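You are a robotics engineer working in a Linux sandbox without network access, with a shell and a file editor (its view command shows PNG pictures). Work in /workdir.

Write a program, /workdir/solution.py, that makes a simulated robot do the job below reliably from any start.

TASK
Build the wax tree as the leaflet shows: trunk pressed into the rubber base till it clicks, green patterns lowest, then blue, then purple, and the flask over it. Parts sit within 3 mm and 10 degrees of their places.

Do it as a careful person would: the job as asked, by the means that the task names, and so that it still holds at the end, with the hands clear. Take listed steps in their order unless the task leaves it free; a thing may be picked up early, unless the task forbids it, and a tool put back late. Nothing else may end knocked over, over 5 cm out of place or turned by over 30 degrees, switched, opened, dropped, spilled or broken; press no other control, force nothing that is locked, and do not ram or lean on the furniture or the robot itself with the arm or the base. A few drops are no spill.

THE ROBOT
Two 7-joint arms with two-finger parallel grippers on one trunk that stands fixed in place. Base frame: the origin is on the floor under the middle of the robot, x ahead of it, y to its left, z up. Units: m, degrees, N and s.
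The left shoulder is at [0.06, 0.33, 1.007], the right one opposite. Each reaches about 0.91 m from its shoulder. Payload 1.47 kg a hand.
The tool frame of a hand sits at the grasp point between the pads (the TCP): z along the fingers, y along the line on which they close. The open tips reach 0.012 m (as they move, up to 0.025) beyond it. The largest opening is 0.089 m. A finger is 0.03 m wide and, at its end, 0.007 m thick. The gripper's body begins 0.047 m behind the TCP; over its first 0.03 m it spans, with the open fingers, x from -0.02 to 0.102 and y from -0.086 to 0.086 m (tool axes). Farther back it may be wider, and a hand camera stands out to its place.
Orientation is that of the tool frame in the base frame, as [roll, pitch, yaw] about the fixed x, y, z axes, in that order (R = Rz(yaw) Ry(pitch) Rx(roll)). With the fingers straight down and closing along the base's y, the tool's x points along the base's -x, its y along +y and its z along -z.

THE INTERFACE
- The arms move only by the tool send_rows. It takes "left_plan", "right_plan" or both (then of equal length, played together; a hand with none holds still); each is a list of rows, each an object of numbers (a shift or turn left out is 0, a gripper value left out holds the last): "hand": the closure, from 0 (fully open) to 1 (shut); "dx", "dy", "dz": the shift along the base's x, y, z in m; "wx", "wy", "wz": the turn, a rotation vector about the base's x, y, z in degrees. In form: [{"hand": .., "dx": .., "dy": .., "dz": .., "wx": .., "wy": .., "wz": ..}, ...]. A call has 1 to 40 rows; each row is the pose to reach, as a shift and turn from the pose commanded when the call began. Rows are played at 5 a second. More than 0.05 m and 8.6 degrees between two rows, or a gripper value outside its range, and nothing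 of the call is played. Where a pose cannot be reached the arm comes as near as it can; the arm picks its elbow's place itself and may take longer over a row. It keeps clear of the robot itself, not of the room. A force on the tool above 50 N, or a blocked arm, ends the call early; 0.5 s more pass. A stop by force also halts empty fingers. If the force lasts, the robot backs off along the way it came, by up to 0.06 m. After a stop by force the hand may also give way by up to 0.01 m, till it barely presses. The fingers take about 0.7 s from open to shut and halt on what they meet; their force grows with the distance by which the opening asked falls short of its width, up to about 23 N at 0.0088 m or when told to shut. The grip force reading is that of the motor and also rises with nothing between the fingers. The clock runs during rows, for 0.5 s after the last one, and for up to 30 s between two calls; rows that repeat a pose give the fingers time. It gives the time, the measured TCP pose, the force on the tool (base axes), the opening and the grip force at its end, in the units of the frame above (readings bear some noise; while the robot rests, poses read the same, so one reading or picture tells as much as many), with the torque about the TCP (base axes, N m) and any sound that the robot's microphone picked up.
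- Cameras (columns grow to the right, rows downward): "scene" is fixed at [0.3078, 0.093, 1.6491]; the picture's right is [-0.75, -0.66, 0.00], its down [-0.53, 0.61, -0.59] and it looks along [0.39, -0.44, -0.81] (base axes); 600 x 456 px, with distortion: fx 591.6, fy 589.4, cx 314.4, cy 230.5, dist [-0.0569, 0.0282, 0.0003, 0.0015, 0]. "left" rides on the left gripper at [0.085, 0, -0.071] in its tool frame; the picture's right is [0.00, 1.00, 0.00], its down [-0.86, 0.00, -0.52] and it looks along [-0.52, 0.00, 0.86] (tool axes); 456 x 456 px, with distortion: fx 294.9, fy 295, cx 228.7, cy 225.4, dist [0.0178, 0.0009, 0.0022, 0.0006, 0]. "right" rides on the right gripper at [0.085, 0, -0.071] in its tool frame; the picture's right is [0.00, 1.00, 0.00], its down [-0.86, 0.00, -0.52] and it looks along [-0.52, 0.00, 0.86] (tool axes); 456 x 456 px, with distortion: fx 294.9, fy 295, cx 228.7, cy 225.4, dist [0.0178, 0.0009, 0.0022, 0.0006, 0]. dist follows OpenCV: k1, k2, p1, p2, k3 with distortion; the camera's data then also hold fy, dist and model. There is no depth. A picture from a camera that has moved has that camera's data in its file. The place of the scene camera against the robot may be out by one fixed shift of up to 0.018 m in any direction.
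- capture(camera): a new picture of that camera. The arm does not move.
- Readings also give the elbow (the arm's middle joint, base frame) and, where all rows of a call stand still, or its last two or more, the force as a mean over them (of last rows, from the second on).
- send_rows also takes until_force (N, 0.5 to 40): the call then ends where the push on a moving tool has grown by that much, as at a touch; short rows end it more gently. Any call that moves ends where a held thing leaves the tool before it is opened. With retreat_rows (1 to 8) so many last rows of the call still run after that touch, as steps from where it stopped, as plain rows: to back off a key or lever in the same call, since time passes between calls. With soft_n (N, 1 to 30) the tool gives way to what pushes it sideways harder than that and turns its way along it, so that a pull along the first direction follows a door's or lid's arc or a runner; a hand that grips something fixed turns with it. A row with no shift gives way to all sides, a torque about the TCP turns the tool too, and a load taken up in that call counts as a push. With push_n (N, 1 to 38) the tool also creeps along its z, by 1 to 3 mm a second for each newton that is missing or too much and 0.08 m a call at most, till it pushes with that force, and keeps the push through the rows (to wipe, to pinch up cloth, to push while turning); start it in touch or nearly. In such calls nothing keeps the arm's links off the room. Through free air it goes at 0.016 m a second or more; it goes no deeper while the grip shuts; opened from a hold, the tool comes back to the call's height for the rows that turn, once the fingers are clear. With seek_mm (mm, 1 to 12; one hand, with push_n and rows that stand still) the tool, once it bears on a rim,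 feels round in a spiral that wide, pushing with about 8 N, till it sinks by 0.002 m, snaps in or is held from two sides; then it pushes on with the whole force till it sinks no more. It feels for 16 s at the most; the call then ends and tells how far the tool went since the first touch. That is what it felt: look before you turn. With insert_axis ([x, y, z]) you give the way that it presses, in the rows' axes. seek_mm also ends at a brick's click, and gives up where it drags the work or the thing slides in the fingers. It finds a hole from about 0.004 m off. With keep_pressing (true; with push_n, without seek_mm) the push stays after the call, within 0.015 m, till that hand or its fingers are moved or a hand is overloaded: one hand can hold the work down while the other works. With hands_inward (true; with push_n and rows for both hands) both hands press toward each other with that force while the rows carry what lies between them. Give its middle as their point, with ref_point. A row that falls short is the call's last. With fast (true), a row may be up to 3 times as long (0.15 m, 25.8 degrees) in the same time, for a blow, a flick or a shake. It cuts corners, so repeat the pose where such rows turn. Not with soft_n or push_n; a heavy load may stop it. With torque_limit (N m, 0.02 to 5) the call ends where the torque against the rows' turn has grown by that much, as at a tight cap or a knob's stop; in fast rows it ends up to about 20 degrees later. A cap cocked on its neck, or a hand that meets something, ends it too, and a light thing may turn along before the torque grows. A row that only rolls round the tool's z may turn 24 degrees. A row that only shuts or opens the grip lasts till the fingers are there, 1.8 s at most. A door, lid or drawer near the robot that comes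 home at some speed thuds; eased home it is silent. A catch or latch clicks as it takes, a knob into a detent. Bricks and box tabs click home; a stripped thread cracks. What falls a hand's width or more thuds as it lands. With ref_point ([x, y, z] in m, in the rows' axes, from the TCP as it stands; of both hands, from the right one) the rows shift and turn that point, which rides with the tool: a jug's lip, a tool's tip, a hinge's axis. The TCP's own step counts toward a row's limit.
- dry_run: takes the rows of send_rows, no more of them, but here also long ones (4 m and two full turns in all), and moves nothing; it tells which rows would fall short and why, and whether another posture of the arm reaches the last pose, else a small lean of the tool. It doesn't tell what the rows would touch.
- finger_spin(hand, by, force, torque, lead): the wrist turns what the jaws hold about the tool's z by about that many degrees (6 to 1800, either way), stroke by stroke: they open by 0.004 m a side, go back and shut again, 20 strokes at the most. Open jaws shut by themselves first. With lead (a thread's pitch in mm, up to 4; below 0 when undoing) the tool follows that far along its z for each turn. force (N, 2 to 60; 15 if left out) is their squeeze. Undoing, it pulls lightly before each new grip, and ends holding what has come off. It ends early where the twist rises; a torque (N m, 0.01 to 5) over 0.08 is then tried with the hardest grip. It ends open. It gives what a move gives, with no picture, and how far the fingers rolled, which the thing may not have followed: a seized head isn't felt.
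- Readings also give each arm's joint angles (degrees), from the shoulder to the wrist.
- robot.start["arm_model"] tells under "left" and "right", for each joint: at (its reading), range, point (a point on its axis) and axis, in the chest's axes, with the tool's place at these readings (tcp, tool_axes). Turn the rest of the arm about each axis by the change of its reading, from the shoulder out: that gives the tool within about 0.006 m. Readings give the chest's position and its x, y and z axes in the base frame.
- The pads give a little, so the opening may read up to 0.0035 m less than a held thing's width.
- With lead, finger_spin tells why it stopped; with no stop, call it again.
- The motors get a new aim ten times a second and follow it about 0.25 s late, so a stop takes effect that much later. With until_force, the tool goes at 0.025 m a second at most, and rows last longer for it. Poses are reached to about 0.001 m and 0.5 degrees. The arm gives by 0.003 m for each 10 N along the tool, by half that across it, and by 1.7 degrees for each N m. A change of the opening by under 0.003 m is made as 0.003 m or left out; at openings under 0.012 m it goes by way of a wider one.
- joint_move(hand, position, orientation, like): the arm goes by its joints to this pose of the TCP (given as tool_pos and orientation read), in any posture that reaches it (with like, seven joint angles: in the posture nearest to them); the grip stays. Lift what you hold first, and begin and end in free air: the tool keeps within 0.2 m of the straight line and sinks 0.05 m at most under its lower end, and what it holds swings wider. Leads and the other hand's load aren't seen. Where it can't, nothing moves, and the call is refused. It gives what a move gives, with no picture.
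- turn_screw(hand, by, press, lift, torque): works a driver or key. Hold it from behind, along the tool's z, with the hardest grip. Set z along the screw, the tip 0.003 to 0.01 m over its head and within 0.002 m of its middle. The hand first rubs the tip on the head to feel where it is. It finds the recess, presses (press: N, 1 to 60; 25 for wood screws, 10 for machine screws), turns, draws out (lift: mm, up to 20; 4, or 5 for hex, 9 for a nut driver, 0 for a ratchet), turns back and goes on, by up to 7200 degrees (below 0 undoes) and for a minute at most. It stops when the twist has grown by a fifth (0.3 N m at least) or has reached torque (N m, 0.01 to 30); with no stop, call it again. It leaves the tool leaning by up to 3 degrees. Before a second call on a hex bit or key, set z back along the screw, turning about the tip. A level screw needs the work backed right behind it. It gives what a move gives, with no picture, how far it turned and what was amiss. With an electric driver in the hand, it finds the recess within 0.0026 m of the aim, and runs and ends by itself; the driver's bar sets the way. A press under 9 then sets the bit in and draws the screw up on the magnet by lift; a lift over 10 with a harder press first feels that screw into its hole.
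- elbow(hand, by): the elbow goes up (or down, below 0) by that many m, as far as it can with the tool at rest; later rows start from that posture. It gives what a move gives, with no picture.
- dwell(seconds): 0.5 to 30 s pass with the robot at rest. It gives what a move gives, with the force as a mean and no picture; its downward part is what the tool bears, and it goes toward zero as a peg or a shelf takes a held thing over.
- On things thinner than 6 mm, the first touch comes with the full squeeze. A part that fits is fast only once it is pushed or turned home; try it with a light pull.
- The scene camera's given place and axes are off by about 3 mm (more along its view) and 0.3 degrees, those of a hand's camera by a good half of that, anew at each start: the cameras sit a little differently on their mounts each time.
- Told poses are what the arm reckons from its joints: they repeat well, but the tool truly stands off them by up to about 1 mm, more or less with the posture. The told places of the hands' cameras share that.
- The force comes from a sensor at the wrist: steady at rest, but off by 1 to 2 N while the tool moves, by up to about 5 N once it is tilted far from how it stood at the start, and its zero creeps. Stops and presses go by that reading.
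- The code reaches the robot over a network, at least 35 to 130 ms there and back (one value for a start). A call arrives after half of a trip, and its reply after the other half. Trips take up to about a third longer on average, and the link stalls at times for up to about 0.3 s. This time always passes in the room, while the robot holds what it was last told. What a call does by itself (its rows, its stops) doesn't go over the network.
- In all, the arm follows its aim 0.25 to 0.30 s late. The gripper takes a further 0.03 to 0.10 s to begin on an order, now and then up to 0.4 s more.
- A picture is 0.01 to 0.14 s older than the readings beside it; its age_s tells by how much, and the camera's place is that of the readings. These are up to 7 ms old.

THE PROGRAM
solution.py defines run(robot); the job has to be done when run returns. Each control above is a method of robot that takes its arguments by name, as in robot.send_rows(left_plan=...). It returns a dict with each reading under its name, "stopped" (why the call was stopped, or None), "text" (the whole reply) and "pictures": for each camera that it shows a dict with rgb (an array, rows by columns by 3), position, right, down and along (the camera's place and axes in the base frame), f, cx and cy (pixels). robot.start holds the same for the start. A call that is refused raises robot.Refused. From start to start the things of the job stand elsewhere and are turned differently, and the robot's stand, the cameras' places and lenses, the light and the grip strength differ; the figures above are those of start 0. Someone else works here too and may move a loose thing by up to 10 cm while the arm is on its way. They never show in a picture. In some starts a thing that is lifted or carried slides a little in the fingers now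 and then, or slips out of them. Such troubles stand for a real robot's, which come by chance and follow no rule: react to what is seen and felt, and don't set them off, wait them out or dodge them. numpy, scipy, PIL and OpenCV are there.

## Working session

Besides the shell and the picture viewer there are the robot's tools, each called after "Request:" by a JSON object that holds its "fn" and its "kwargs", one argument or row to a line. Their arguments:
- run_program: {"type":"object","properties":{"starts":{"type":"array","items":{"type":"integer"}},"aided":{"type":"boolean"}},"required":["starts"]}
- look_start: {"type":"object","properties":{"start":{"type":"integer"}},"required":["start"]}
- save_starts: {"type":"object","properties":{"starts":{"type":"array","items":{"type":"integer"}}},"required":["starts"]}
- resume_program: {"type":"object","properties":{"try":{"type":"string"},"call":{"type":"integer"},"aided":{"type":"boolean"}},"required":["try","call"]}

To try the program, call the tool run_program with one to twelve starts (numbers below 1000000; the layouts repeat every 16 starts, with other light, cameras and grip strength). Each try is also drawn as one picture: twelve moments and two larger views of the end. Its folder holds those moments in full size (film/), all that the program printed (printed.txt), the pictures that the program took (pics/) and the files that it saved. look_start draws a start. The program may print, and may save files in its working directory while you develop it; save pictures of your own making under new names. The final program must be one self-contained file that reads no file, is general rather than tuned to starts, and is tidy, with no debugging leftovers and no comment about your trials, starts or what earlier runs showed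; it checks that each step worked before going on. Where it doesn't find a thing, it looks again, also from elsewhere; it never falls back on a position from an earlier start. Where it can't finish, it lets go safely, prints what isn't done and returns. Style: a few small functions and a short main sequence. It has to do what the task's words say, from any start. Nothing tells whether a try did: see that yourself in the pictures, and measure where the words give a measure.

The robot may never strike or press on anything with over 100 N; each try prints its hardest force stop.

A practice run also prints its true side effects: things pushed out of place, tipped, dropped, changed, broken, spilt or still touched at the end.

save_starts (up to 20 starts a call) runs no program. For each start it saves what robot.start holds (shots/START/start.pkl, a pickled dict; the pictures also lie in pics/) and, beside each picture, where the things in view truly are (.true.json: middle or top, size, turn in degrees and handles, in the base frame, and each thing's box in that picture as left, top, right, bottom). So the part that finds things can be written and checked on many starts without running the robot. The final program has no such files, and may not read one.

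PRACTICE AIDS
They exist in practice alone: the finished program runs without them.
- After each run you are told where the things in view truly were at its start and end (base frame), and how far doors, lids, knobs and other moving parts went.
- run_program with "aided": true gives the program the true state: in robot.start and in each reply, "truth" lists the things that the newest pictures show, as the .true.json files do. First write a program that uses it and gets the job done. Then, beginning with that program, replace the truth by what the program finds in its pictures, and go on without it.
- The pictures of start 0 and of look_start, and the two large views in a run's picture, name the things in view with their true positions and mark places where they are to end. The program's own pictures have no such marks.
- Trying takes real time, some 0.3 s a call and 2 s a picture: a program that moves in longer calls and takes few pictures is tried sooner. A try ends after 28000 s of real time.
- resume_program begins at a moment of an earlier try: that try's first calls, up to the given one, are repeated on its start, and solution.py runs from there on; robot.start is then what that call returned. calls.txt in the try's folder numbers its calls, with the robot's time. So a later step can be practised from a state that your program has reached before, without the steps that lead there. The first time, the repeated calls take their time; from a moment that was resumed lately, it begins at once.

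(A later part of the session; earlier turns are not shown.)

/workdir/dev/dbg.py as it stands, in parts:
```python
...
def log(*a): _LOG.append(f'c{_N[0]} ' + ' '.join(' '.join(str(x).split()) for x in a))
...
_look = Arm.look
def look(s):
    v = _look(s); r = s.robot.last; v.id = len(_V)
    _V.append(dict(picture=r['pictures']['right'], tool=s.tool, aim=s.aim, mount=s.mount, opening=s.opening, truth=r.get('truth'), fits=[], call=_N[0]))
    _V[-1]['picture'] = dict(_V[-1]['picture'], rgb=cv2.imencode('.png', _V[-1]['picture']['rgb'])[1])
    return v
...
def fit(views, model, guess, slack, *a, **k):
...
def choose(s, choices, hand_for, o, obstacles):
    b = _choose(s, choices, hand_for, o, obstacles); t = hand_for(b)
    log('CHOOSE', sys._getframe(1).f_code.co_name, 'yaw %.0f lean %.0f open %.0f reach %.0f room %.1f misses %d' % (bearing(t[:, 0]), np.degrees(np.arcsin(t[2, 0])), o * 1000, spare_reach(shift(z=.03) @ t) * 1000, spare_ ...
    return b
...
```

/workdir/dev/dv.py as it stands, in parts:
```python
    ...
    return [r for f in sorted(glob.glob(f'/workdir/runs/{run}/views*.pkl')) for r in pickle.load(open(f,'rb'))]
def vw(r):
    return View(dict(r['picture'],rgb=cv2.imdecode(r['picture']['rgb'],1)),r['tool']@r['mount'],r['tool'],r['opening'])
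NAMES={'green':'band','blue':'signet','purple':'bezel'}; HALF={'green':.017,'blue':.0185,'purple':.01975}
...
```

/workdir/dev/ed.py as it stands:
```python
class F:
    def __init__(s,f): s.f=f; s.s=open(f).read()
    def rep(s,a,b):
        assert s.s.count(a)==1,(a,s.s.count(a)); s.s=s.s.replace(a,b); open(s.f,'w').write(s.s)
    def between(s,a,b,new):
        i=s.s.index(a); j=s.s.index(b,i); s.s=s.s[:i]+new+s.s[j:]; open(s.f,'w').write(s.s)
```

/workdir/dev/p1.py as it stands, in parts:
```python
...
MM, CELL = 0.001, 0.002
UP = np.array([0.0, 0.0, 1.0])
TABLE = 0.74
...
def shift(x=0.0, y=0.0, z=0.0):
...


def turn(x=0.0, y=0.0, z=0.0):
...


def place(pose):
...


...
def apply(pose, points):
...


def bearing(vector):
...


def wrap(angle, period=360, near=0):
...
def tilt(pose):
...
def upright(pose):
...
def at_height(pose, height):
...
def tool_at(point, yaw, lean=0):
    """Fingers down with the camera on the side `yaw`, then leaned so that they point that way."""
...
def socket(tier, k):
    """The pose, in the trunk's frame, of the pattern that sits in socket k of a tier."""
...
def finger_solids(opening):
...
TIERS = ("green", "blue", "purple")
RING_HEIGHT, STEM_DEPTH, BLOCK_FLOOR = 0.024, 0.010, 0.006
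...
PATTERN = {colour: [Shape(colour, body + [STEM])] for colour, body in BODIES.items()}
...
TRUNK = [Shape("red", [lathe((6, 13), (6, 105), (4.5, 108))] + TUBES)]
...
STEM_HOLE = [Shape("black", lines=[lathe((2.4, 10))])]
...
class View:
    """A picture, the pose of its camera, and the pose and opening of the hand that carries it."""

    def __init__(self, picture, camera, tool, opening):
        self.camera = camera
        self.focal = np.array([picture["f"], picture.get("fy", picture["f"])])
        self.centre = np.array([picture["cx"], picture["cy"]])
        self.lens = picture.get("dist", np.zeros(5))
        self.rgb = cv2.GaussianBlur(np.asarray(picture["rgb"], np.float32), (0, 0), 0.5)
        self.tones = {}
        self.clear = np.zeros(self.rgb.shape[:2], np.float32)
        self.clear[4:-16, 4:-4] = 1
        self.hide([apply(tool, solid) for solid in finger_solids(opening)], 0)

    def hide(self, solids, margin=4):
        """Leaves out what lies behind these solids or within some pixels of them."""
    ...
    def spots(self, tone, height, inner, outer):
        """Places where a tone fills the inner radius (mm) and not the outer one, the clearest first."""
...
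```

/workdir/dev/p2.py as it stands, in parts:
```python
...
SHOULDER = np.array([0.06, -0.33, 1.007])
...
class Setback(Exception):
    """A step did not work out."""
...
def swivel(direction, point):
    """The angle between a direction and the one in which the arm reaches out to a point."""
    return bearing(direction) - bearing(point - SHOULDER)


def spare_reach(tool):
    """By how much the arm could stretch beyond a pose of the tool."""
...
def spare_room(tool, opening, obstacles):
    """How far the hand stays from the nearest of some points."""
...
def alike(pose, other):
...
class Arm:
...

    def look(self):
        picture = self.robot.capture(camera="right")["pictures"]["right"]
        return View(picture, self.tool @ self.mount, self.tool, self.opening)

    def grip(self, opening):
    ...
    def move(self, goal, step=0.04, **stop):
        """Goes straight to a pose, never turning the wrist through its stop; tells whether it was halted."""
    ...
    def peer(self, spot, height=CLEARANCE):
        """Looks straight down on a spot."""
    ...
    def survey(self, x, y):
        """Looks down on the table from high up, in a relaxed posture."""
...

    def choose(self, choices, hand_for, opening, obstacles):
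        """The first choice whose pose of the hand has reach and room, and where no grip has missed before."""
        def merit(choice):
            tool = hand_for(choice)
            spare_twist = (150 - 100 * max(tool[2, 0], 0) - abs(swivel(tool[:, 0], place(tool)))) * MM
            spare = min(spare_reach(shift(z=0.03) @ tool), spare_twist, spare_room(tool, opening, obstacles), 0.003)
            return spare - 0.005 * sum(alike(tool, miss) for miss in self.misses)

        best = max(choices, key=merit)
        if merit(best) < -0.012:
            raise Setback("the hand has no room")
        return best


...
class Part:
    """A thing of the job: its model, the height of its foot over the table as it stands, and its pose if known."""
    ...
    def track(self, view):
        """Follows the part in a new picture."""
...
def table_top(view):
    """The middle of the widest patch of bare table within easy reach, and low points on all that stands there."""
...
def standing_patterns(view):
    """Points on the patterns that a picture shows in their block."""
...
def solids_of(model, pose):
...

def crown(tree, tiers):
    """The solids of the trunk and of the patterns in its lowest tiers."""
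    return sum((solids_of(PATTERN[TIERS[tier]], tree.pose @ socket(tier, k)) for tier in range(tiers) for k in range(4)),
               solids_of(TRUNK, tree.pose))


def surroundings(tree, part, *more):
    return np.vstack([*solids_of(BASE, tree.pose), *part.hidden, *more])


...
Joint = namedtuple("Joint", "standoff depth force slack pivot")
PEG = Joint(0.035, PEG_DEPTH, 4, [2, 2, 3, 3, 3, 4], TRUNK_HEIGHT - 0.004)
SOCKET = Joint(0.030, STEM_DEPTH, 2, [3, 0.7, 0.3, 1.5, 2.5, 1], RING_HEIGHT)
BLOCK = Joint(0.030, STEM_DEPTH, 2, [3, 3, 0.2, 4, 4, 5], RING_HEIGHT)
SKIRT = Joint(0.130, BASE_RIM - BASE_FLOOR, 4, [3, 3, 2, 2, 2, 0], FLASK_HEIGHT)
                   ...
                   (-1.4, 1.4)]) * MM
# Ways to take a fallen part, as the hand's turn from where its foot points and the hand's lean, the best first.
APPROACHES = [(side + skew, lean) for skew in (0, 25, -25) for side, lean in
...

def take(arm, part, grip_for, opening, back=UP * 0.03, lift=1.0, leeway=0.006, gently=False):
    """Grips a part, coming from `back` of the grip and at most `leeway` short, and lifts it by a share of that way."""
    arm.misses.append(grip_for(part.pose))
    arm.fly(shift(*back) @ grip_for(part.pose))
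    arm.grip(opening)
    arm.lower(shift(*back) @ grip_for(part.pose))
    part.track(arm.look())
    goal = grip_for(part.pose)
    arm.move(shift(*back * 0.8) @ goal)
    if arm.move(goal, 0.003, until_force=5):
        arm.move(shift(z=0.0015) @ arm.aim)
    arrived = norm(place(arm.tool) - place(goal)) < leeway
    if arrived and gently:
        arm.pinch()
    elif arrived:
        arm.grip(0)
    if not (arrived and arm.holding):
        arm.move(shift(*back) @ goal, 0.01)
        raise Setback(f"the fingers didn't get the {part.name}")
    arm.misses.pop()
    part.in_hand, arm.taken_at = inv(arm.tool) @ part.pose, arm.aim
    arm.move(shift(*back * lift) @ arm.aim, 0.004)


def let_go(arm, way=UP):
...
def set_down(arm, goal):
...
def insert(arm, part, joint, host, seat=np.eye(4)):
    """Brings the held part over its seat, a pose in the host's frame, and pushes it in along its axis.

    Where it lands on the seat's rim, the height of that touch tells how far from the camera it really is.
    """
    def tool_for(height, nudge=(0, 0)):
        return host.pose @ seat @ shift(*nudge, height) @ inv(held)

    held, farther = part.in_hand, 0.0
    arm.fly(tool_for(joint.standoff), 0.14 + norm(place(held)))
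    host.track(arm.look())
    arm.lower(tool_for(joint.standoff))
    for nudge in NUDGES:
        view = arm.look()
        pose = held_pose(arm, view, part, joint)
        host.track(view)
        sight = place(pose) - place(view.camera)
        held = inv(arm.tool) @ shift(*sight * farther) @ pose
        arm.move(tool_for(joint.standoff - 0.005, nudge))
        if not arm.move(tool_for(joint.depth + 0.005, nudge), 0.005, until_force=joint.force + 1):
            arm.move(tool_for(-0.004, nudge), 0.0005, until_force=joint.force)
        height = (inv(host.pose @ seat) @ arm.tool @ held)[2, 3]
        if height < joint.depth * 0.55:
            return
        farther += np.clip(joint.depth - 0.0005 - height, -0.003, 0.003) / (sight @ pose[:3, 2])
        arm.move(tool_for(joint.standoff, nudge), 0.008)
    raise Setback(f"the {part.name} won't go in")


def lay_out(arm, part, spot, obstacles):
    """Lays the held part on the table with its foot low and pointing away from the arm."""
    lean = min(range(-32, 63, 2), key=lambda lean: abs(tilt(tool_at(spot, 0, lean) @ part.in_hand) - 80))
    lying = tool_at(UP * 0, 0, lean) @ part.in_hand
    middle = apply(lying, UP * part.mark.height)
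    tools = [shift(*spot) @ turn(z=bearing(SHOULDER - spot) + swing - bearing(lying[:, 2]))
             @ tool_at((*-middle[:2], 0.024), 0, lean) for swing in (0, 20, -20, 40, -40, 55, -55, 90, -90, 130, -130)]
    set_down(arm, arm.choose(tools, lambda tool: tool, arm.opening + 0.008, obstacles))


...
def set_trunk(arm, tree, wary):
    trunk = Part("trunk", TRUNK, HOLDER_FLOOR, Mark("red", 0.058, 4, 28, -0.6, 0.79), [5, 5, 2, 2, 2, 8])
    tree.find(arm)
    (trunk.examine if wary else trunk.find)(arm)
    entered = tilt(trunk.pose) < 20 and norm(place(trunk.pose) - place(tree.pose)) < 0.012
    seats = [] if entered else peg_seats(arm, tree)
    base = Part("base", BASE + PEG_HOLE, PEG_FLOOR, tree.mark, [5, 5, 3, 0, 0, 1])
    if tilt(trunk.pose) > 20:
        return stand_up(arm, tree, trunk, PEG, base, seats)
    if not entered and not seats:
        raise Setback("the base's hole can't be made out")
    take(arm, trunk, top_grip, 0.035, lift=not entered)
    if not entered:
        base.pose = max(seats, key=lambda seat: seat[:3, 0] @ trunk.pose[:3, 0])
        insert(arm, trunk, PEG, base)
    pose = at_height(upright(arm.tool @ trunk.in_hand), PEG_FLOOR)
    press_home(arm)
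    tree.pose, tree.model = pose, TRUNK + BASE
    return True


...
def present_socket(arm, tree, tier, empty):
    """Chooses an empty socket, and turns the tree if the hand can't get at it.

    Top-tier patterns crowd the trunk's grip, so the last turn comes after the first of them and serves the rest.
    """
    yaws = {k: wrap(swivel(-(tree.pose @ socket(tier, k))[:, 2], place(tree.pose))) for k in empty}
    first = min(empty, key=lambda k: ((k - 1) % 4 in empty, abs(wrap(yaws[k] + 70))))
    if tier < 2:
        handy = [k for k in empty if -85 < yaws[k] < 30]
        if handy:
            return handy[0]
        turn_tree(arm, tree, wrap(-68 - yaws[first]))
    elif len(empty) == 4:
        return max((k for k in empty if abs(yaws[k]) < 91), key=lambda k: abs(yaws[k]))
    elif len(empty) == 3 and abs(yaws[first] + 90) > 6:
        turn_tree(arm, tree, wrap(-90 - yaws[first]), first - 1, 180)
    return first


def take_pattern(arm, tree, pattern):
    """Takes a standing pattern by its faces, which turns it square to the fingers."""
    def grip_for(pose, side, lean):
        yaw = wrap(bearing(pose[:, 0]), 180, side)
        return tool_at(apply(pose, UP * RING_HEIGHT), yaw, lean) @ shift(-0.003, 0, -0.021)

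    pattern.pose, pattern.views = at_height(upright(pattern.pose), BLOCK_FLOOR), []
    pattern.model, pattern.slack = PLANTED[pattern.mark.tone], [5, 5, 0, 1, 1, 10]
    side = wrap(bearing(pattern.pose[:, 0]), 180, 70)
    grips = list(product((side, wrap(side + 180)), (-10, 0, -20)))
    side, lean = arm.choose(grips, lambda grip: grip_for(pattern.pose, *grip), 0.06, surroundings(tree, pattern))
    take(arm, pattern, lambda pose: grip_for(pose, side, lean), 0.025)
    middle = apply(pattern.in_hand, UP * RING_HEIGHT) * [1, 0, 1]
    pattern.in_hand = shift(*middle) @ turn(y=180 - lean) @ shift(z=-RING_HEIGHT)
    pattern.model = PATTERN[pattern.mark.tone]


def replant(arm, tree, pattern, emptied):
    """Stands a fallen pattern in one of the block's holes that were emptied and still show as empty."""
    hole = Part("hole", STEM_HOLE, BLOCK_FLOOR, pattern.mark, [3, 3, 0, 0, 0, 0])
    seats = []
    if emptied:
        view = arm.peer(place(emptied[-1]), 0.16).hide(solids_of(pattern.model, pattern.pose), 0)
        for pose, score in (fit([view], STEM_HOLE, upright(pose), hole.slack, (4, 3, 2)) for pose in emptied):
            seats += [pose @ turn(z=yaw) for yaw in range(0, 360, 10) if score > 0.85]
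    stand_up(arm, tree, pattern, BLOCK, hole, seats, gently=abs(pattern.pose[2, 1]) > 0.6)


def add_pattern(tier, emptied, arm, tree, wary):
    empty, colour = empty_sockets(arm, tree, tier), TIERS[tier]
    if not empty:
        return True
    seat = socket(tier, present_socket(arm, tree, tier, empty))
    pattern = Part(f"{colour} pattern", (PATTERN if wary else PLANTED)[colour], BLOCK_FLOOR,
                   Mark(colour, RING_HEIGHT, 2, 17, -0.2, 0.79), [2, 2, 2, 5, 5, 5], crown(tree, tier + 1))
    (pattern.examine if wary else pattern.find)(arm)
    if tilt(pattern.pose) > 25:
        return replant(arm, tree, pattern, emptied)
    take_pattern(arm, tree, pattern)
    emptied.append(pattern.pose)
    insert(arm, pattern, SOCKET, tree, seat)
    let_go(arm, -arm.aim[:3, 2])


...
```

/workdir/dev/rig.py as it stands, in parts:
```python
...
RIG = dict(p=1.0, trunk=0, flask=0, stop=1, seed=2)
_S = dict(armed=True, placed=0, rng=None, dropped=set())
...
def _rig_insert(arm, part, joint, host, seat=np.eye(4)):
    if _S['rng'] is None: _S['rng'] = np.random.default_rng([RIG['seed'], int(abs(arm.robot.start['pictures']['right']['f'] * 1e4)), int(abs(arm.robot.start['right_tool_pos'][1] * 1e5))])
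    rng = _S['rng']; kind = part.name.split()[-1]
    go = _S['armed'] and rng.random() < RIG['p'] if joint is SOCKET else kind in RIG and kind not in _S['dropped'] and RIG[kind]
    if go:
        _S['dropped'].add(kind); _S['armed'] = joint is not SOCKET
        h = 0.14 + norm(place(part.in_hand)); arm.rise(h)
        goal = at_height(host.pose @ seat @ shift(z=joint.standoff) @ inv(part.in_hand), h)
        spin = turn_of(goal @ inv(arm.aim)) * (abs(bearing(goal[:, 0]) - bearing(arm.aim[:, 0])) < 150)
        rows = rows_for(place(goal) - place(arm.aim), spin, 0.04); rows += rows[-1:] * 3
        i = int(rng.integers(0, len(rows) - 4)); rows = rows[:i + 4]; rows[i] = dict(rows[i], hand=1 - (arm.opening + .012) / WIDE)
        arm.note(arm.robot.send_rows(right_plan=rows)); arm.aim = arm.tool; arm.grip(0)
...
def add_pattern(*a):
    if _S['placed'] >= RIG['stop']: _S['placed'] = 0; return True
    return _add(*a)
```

```bash
cd /workdir/dev && python - <<'EOF'
from ed import F
f=F('p2.py')
f.between("    def choose(self","\n\n# ----",'''    def choose(self, choices, poses_for, opening, obstacles):
        """The first choice whose poses of the hand have reach and room, and where no grip has missed before."""
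        def spare(tool):
            twist = (150 - 100 * max(tool[2, 0], 0) - abs(wrap(swivel(tool[:, 0], place(tool))))) * MM
            least = min(spare_reach(shift(z=0.03) @ tool), twist, spare_room(tool, opening, obstacles), 0.003)
            return least - 0.005 * sum(alike(tool, miss) for miss in self.misses)

        merits = [min(map(spare, poses_for(choice))) for choice in choices]
        if max(merits) < -0.012:
            raise Setback("the hand has no room")
        return choices[np.argmax(merits)]
''')
f.rep("return bearing(direction) - bearing(point - SHOULDER)","return wrap(bearing(direction) - bearing(point - SHOULDER))")
f.rep("abs(wrap(swivel(tool[:, 0], place(tool))))","abs(swivel(tool[:, 0], place(tool)))")
f.rep("wrap(swivel(-(tree.pose @ socket(tier, k))[:, 2], place(tree.pose)))","swivel(-(tree.pose @ socket(tier, k))[:, 2], place(tree.pose))")
f.between("def crown(","def surroundings",'''def crown(tree, tier, empty):
    """The solids of the trunk and of the patterns on it while some sockets of a tier are empty."""
    filled = [socket(level, k) for level in range(tier + 1) for k in range(4) if level < tier or k not in empty]
    return sum((solids_of(PATTERN[TIERS[tier]], tree.pose @ seat) for seat in filled), solids_of(TRUNK, tree.pose))


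''')
f.rep("crown(tree, tier + 1)","crown(tree, tier, empty)")
f.rep("TRUNK_HEIGHT - 0.004)","TRUNK_HEIGHT - 0.006)")
f.rep("[3, 3, 0.2, 4, 4, 5]","[1.5, 1.5, 0.3, 4, 4, 5]")
f.between("# Ways to take a fallen","\n\ndef take(",'''# Ways to take a fallen part: the hand's turn from where its foot points, and the hand's lean.
APPROACHES = [(side + skew, lean) for skew in (0, 25, -25) for lean in (0, 25, -30, 50) for side in (0, 180)]
''')
f.rep("""        view = arm.look()
        pose = held_pose""","""        view = arm.look(masked=joint is not BLOCK)
        pose = held_pose""")
f.rep("""    host.track(arm.look())
    arm.lower""","""    if joint is not BLOCK:
        host.track(arm.look())
    arm.lower""")
f.rep("""        if not arm.move(tool_for(joint.depth + 0.005, nudge), 0.005, until_force=joint.force + 1):
            arm.move(tool_for(-0.004, nudge), 0.0005, until_force=joint.force)
""","""        touched = (arm.move(tool_for(joint.depth + 0.005, nudge), 0.005, until_force=joint.force + 1)
                   or arm.move(tool_for(-0.005, nudge), 0.0005, until_force=joint.force))
""")
f.rep("if height < joint.depth * 0.55:","if touched and height < joint.depth * 0.55:")
f.rep("""    def look(self):
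        picture = self.robot.capture(camera="right")["pictures"]["right"]
        return View(picture, self.tool @ self.mount, self.tool, self.opening)
""",'''    def look(self, masked=True):
        """Takes a picture, as a rule with the fingers left out of it."""
        view = View(self.robot.capture(camera="right")["pictures"]["right"], self.tool @ self.mount)
        return view.hide([apply(self.tool, solid) for solid in finger_solids(self.opening) if masked], 0)
''')
f.between("def lay_out(","\n\n# ----",'''def side_grip(height, shallow, approach, pose):
    """A grip on a fallen part at a height along its axis, with the very tips if it has to be shallow."""
    side, lean = approach
    foot = bearing(-pose[:, 2]) if tilt(pose) < 150 else wrap(bearing(pose[:, 0]), 180, 180)
    return tool_at(apply(pose, UP * height), foot + side, lean) @ shift(lean / (5.5 if shallow else 12) * MM, 0, -0.0213)


def lay_out(arm, part, spot, next_grip, obstacles):
    """Lays the held part on a spot of the table, turned so that there is room for the next grip."""
    lean = min(range(-32, 63, 2), key=lambda lean: abs(tilt(tool_at(spot, 0, lean) @ part.in_hand) - 86))
    middle = apply(tool_at(UP, 0, lean) @ part.in_hand, UP * part.mark.height)
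    tools = [shift(*spot) @ turn(z=yaw) @ tool_at((*-middle[:2], 0.024), 0, lean)
             for yaw in sorted(range(-150, 151, 15), key=abs)]
    set_down(arm, arm.choose(tools, lambda tool: [tool, next_grip(tool @ part.in_hand)], 0.04, obstacles))


def stand_up(arm, tree, part, joint, host, seats, best, gently=False):
    """Stands a fallen part in one of the host's seats or, if the `best` approach is barred, lays it out for that."""
    def placing(seat):
        return seat @ shift(z=0.005) @ inv(part.in_hand)

    body, grip_for = solids_of(part.model, part.pose), partial(side_grip, joint.pivot, gently)
    overview = arm.survey(0.54, -0.3).hide([*part.hidden, *body])
    spot, clutter = table_top(overview)
    obstacles = surroundings(tree, part, clutter, *standing_patterns(overview))
    nearby = surroundings(tree, part, clutter, *standing_patterns(part.views.pop(0).hide(body)))
    approach = arm.choose([best] + APPROACHES, lambda approach: [grip_for(approach, part.pose)], 0.031, nearby)
    take(arm, part, partial(grip_for, approach), 0.031, UP * 0.05, leeway=0.005 if gently else 0.011, gently=gently)
    seats = [seat for seat in seats if approach == best and abs(placing(seat)[2, 1]) < 0.2 < -placing(seat)[2, 2]]
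    if not seats:
        return lay_out(arm, part, spot, partial(grip_for, best), obstacles)
    seats.sort(key=lambda seat: abs(swivel(placing(seat)[:, 0], place(seat))))
    host.pose = arm.choose(seats, lambda seat: [placing(seat)], arm.opening + 0.008, obstacles)
    insert(arm, part, joint, host)
    let_go(arm)
''')
f.rep("PEG, base, seats)","PEG, base, seats, (0, 62))")
f.rep("lambda grip: grip_for(pattern.pose, *grip), 0.06","lambda grip: [grip_for(pattern.pose, *grip)], 0.06")
f.rep("""    pattern.pose, pattern.views = at_height(upright(pattern.pose), BLOCK_FLOOR), []
""","""    pattern.pose, pattern.views = upright(pattern.pose), []
    if abs(pattern.pose[2, 3] - TABLE - BLOCK_FLOOR) < 0.0035:
        pattern.pose = at_height(pattern.pose, BLOCK_FLOOR)
""")
f.between("def replant(","def add_pattern",'''def replant(arm, tree, pattern, emptied):
    """Stands a fallen pattern in one of the block's holes that were emptied and still show as empty."""
    hole = Part("hole", STEM_HOLE, BLOCK_FLOOR, pattern.mark, [3, 3, 0, 0, 0, 0])
    seats = []
    if emptied:
        view = arm.peer(emptied[-1], 0.16).hide(solids_of(pattern.model, pattern.pose), 0)
        for spot in view.spots("black", BLOCK_FLOOR + STEM_DEPTH, 0, 5) + UP * BLOCK_FLOOR:
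            pose, score = fit([view], STEM_HOLE, shift(*spot), hole.slack, (4, 3, 2))
            if score > 0.85 and norm(emptied - spot, axis=1).min() < 0.03:
                seats += [pose @ turn(z=yaw) for yaw in range(0, 360, 10)]
    best = (180, max(72 - tilt(pattern.pose), -32))
    stand_up(arm, tree, pattern, BLOCK, hole, seats, best, gently=abs(pattern.pose[2, 1]) > 0.6)


''')
f.rep("emptied.append(pattern.pose)","emptied.append(place(pattern.pose))")
g=F('p1.py')
g.rep('''    """A picture, the pose of its camera, and the pose and opening of the hand that carries it."""

    def __init__(self, picture, camera, tool, opening):''','''    """A picture and the pose of its camera."""

    def __init__(self, picture, camera):''')
g.rep("        self.hide([apply(tool, solid) for solid in finger_solids(opening)], 0)\n","")
d=F('dbg.py')
d.rep("t = hand_for(b)","t = hand_for(b)[0]")
d.rep("def look(s):\n    v = _look(s);","def look(s, **k):\n    v = _look(s, **k);")
v=F('dv.py')
v.rep("r['tool']@r['mount'],r['tool'],r['opening'])","r['tool']@r['mount']).hide([apply(r['tool'],s) for s in finger_solids(r['opening']) if masked],0)")
v.rep("def vw(r):","def vw(r,masked=True):")
F('show.py').rep("v=vw(r)","v=vw(r,False)")
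r=F('rig.py')
r.rep("i = int(rng.integers(0, len(rows) - 4))","i = int(rng.integers(0, min(7, len(rows) - 4)))")
r.rep("seed=2","seed=3")
r.rep("    if _S['placed'] >= RIG['stop']: _S['placed'] = 0; return True","    _S['goes'] = _S.get('goes', 0) + 1\n    if _S['placed'] >= RIG['stop'] or _S['goes'] > 7: log('PRINT tier end', _S['placed']); _S['placed'] = _S['goes'] = 0; _S['armed'] = True; return True")
EOF
./mk.sh rig.py
```

```text
(no output)
```

Request:
{"fn": "run_program", "kwargs": {
  "starts": [0,1,2,3,4],
  "aided": true
}}

```text
start 0: the program ran to its end; ended at 923 s after 600 calls; force stops 0; side effects: none; picture: runs/016_start0/film.png
truly, at the start (base frame, m): rubber sprue base middle [0.668, -0.398, 0.752], turned -84.0 degrees; wax band pattern middle [0.593, -0.167, 0.763], turned -57.0 degrees; wax band pattern middle [0.616, -0.202, 0.763], turned -57.0 degrees; wax band pattern middle [0.639, -0.238, 0.763], turned -57.0 degrees; wax band pattern middle [0.661, -0.273, 0.763], turned -57.0 degrees; wax signet pattern middle [0.632, -0.142, 0.764], turned -57.0 degrees; wax signet pattern middle [0.655, -0.177, 0.764], turned -57.0 degrees; wax signet pattern middle [0.677, -0.213, 0.764], turned -57.0 degrees; wax signet pattern middle [0.7, -0.248, 0.764], turned -57.0 degrees; wax bezel pattern middle [0.671, -0.117, 0.766], turned -57.0 degrees; wax bezel pattern middle [0.694, -0.153, 0.766], turned -57.0 degrees; wax bezel pattern middle [0.716, -0.188, 0.766], turned -57.0 degrees; wax bezel pattern middle [0.739, -0.223, 0.766], turned -57.0 degrees; casting flask middle [0.838, -0.587, 0.805], turned -115.0 degrees; wax sprue trunk middle [0.643, -0.614, 0.801], turned -89.0 degrees; trunk holder middle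 [0.643, -0.614, 0.75], turned -89.0 degrees
truly, at the end (base frame, m): rubber sprue base middle [0.668, -0.398, 0.752], turned -84.0 degrees; wax band pattern middle [0.593, -0.165, 0.763], turned -58.0 degrees; wax band pattern middle [0.615, -0.201, 0.763], turned -58.0 degrees; wax band pattern middle [0.637, -0.236, 0.763], turned -58.0 degrees; wax band pattern middle [0.643, -0.337, 0.744], turned -43.0 degrees; wax signet pattern middle [0.632, -0.141, 0.764], turned -58.0 degrees; wax signet pattern middle [0.654, -0.176, 0.764], turned -58.0 degrees; wax signet pattern middle [0.699, -0.339, 0.752], turned 129.0 degrees; wax signet pattern middle [0.698, -0.248, 0.764], turned -58.0 degrees; wax bezel pattern middle [0.669, -0.317, 0.744], turned -98.0 degrees; wax bezel pattern middle [0.693, -0.152, 0.766], turned -58.0 degrees; wax bezel pattern middle [0.715, -0.187, 0.766], turned -58.0 degrees; wax bezel pattern middle [0.737, -0.223, 0.766], turned -58.0 degrees; casting flask middle [0.838, -0.587, 0.805], turned -115.0 degrees; wax sprue trunk middle [0.668, -0.398, 0.806], turned -83.0 degrees; pattern block middle [0.665, -0.194, 0.748], turned -58.0 degrees
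c600 The wax tree is built.
c600 pics 178 setbacks 21 real s 875

start 1: the program ran to its end; ended at 1120 s after 674 calls; force stops 0; side effects: none; picture: runs/016_start1/film.png
truly, at the start (base frame, m): rubber sprue base middle [0.705, -0.38, 0.752], turned -90.0 degrees; wax band pattern middle [0.606, -0.135, 0.763], turned -99.0 degrees; wax band pattern middle [0.599, -0.177, 0.763], turned -99.0 degrees; wax band pattern middle [0.592, -0.218, 0.763], turned -99.0 degrees; wax band pattern middle [0.585, -0.26, 0.763], turned -99.0 degrees; wax signet pattern middle [0.651, -0.143, 0.764], turned -99.0 degrees; wax signet pattern middle [0.644, -0.184, 0.764], turned -99.0 degrees; wax signet pattern middle [0.637, -0.226, 0.764], turned -99.0 degrees; wax signet pattern middle [0.631, -0.267, 0.764], turned -99.0 degrees; wax bezel pattern middle [0.696, -0.15, 0.766], turned -99.0 degrees; wax bezel pattern middle [0.69, -0.192, 0.766], turned -99.0 degrees; wax bezel pattern middle [0.683, -0.233, 0.766], turned -99.0 degrees; wax bezel pattern middle [0.676, -0.275, 0.766], turned -99.0 degrees; casting flask middle [0.804, -0.509, 0.805], turned -85.0 degrees; wax sprue trunk middle [0.607, -0.591, 0.801], turned -84.0 degrees; trunk holder middle [0.607, -0.591, 0.75], turned -84.0 degrees
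truly, at the end (base frame, m): rubber sprue base middle [0.706, -0.381, 0.752], turned -90.0 degrees; wax band pattern middle [0.611, -0.145, 0.763], turned -99.0 degrees; wax band pattern middle [0.604, -0.186, 0.763], turned -98.0 degrees; wax band pattern middle [0.691, -0.366, 0.791], turned -43.0 degrees; wax band pattern middle [0.59, -0.269, 0.763], turned -92.0 degrees; wax signet pattern middle [0.656, -0.153, 0.764], turned -98.0 degrees; wax signet pattern middle [0.649, -0.195, 0.765], turned -100.0 degrees; wax signet pattern middle [0.684, -0.381, 0.819], turned 170.0 degrees; wax signet pattern middle [0.567, -0.409, 0.752], turned -60.0 degrees; wax bezel pattern middle [0.702, -0.16, 0.766], turned -98.0 degrees; wax bezel pattern middle [0.694, -0.203, 0.766], turned -100.0 degrees; wax bezel pattern middle [0.69, -0.398, 0.847], turned 42.0 degrees; wax bezel pattern middle [0.681, -0.284, 0.766], turned -107.0 degrees; casting flask middle [0.804, -0.509, 0.805], turned -85.0 degrees; wax sprue trunk middle [0.706, -0.381, 0.806], turned -90.0 degrees; trunk holder middle [0.607, -0.591, 0.75], turned -84.0 degrees
c674 The wax tree is built.
c674 pics 137 setbacks 5 real s 1378

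start 2: the program ran to its end; ended at 949 s after 600 calls; force stops 1, the hardest at 50 N; side effects: none; picture: runs/016_start2/film.png
truly, at the start (base frame, m): rubber sprue base middle [0.708, -0.366, 0.752], turned -114.0 degrees; wax band pattern middle [0.587, -0.069, 0.763], turned -107.0 degrees; wax band pattern middle [0.575, -0.109, 0.763], turned -107.0 degrees; wax band pattern middle [0.563, -0.149, 0.763], turned -107.0 degrees; wax band pattern middle [0.55, -0.189, 0.763], turned -107.0 degrees; wax signet pattern middle [0.631, -0.083, 0.764], turned -107.0 degrees; wax signet pattern middle [0.619, -0.123, 0.764], turned -107.0 degrees; wax signet pattern middle [0.606, -0.163, 0.764], turned -107.0 degrees; wax signet pattern middle [0.594, -0.203, 0.764], turned -107.0 degrees; wax bezel pattern middle [0.675, -0.096, 0.766], turned -107.0 degrees; wax bezel pattern middle [0.663, -0.136, 0.766], turned -107.0 degrees; wax bezel pattern middle [0.65, -0.176, 0.766], turned -107.0 degrees; wax bezel pattern middle [0.638, -0.216, 0.766], turned -107.0 degrees; casting flask middle [0.794, -0.65, 0.805], turned -123.0 degrees; wax sprue trunk middle [0.576, -0.509, 0.801], turned -94.0 degrees; trunk holder middle [0.576, -0.509, 0.75], turned -94.0 degrees
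truly, at the end (base frame, m): rubber sprue base middle [0.712, -0.372, 0.752], turned -112.0 degrees; wax band pattern middle [0.587, -0.069, 0.763], turned -107.0 degrees; wax band pattern middle [0.575, -0.109, 0.763], turned -107.0 degrees; wax band pattern middle [0.563, -0.149, 0.763], turned -107.0 degrees; wax band pattern middle [0.704, -0.352, 0.791], turned 117.0 degrees; wax signet pattern middle [0.631, -0.082, 0.764], turned -107.0 degrees; wax signet pattern middle [0.619, -0.122, 0.764], turned -107.0 degrees; wax signet pattern middle [0.607, -0.163, 0.764], turned -107.0 degrees; wax signet pattern middle [0.691, -0.364, 0.819], turned 170.0 degrees; wax bezel pattern middle [0.675, -0.096, 0.766], turned -107.0 degrees; wax bezel pattern middle [0.663, -0.136, 0.766], turned -107.0 degrees; wax bezel pattern middle [0.651, -0.176, 0.766], turned -107.0 degrees; wax bezel pattern middle [0.703, -0.296, 0.744], turned -123.0 degrees; casting flask middle [0.794, -0.65, 0.805], turned -123.0 degrees; wax sprue trunk middle [0.712, -0.372, 0.806], turned -112.0 degrees; pattern block middle [0.613, -0.143, 0.748], turned -107.0 degrees
c600 The wax tree is built.
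c600 pics 144 setbacks 10 real s 992

start 3: the program ran to its end; ended at 1938 s after 1180 calls; force stops 0; side effects: none; picture: runs/016_start3/film.png
truly, at the start (base frame, m): rubber sprue base middle [0.663, -0.378, 0.752], turned -82.0 degrees; wax band pattern middle [0.58, -0.114, 0.763], turned -87.0 degrees; wax band pattern middle [0.583, -0.155, 0.763], turned -87.0 degrees; wax band pattern middle [0.585, -0.197, 0.763], turned -87.0 degrees; wax band pattern middle [0.588, -0.239, 0.763], turned -87.0 degrees; wax signet pattern middle [0.626, -0.111, 0.764], turned -87.0 degrees; wax signet pattern middle [0.629, -0.153, 0.764], turned -87.0 degrees; wax signet pattern middle [0.631, -0.195, 0.764], turned -87.0 degrees; wax signet pattern middle [0.634, -0.236, 0.764], turned -87.0 degrees; wax bezel pattern middle [0.672, -0.108, 0.766], turned -87.0 degrees; wax bezel pattern middle [0.675, -0.15, 0.766], turned -87.0 degrees; wax bezel pattern middle [0.677, -0.192, 0.766], turned -87.0 degrees; wax bezel pattern middle [0.68, -0.234, 0.766], turned -87.0 degrees; casting flask middle [0.747, -0.59, 0.805], turned -62.0 degrees; wax sprue trunk middle [0.584, -0.513, 0.801], turned -65.0 degrees; trunk holder middle [0.584, -0.513, 0.75], turned -65.0 degrees
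truly, at the end (base frame, m): rubber sprue base middle [0.67, -0.364, 0.752], turned -67.0 degrees; wax band pattern middle [0.582, -0.113, 0.763], turned -86.0 degrees; wax band pattern middle [0.585, -0.155, 0.763], turned -86.0 degrees; wax band pattern middle [0.588, -0.197, 0.763], turned 100.0 degrees; wax band pattern middle [0.591, -0.239, 0.763], turned -86.0 degrees; wax signet pattern middle [0.628, -0.11, 0.764], turned -86.0 degrees; wax signet pattern middle [0.63, -0.152, 0.764], turned -87.0 degrees; wax signet pattern middle [0.612, -0.165, 0.774], turned -175.0 degrees; wax signet pattern middle [0.637, -0.235, 0.764], turned -95.0 degrees; wax bezel pattern middle [0.674, -0.107, 0.766], turned -86.0 degrees; wax bezel pattern middle [0.676, -0.149, 0.766], turned -86.0 degrees; wax bezel pattern middle [0.555, -0.321, 0.744], turned 179.0 degrees; wax bezel pattern middle [0.682, -0.233, 0.766], turned -86.0 degrees; casting flask middle [0.747, -0.59, 0.805], turned -62.0 degrees; wax sprue trunk middle [0.67, -0.364, 0.806], turned -67.0 degrees; pattern block middle [0.632, -0.173, 0.748], turned -86.0 degrees
c1180 The wax tree is built.
c1180 pics 291 setbacks 15 real s 2060

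start 4: the program ran to its end; ended at 817 s after 534 calls; force stops 0; side effects: none; picture: runs/016_start4/film.png
truly, at the start (base frame, m): rubber sprue base middle [0.688, -0.374, 0.752], turned -56.0 degrees; wax band pattern middle [0.6, -0.073, 0.763], turned -102.0 degrees; wax band pattern middle [0.592, -0.114, 0.763], turned -102.0 degrees; wax band pattern middle [0.583, -0.155, 0.763], turned -102.0 degrees; wax band pattern middle [0.575, -0.196, 0.763], turned -102.0 degrees; wax signet pattern middle [0.645, -0.082, 0.764], turned -102.0 degrees; wax signet pattern middle [0.637, -0.123, 0.764], turned -102.0 degrees; wax signet pattern middle [0.628, -0.164, 0.764], turned -102.0 degrees; wax signet pattern middle [0.62, -0.205, 0.764], turned -102.0 degrees; wax bezel pattern middle [0.69, -0.091, 0.766], turned -102.0 degrees; wax bezel pattern middle [0.682, -0.132, 0.766], turned -102.0 degrees; wax bezel pattern middle [0.673, -0.174, 0.766], turned -102.0 degrees; wax bezel pattern middle [0.665, -0.215, 0.766], turned -102.0 degrees; casting flask middle [0.68, -0.671, 0.805], turned -67.0 degrees; wax sprue trunk middle [0.599, -0.55, 0.801], turned -93.0 degrees; trunk holder middle [0.599, -0.55, 0.75], turned -93.0 degrees
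truly, at the end (base frame, m): rubber sprue base middle [0.69, -0.375, 0.752], turned -56.0 degrees; wax band pattern middle [0.598, -0.075, 0.763], turned -101.0 degrees; wax band pattern middle [0.592, -0.116, 0.763], turned -102.0 degrees; wax band pattern middle [0.669, -0.371, 0.791], turned 168.0 degrees; wax band pattern middle [0.574, -0.198, 0.763], turned -104.0 degrees; wax signet pattern middle [0.645, -0.084, 0.764], turned -101.0 degrees; wax signet pattern middle [0.639, -0.187, 0.76], turned -100.0 degrees; wax signet pattern middle [0.629, -0.166, 0.764], turned -101.0 degrees; wax signet pattern middle [0.619, -0.209, 0.764], turned -100.0 degrees; wax bezel pattern middle [0.691, -0.093, 0.766], turned -102.0 degrees; wax bezel pattern middle [0.703, -0.344, 0.752], turned 100.0 degrees; wax bezel pattern middle [0.674, -0.175, 0.766], turned -101.0 degrees; wax bezel pattern middle [0.665, -0.216, 0.766], turned -101.0 degrees; casting flask middle [0.68, -0.671, 0.805], turned -67.0 degrees; wax sprue trunk middle [0.69, -0.375, 0.806], turned -56.0 degrees; pattern block middle [0.632, -0.146, 0.748], turned -102.0 degrees
c534 The wax tree is built.
c534 pics 159 setbacks 16 real s 906
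```

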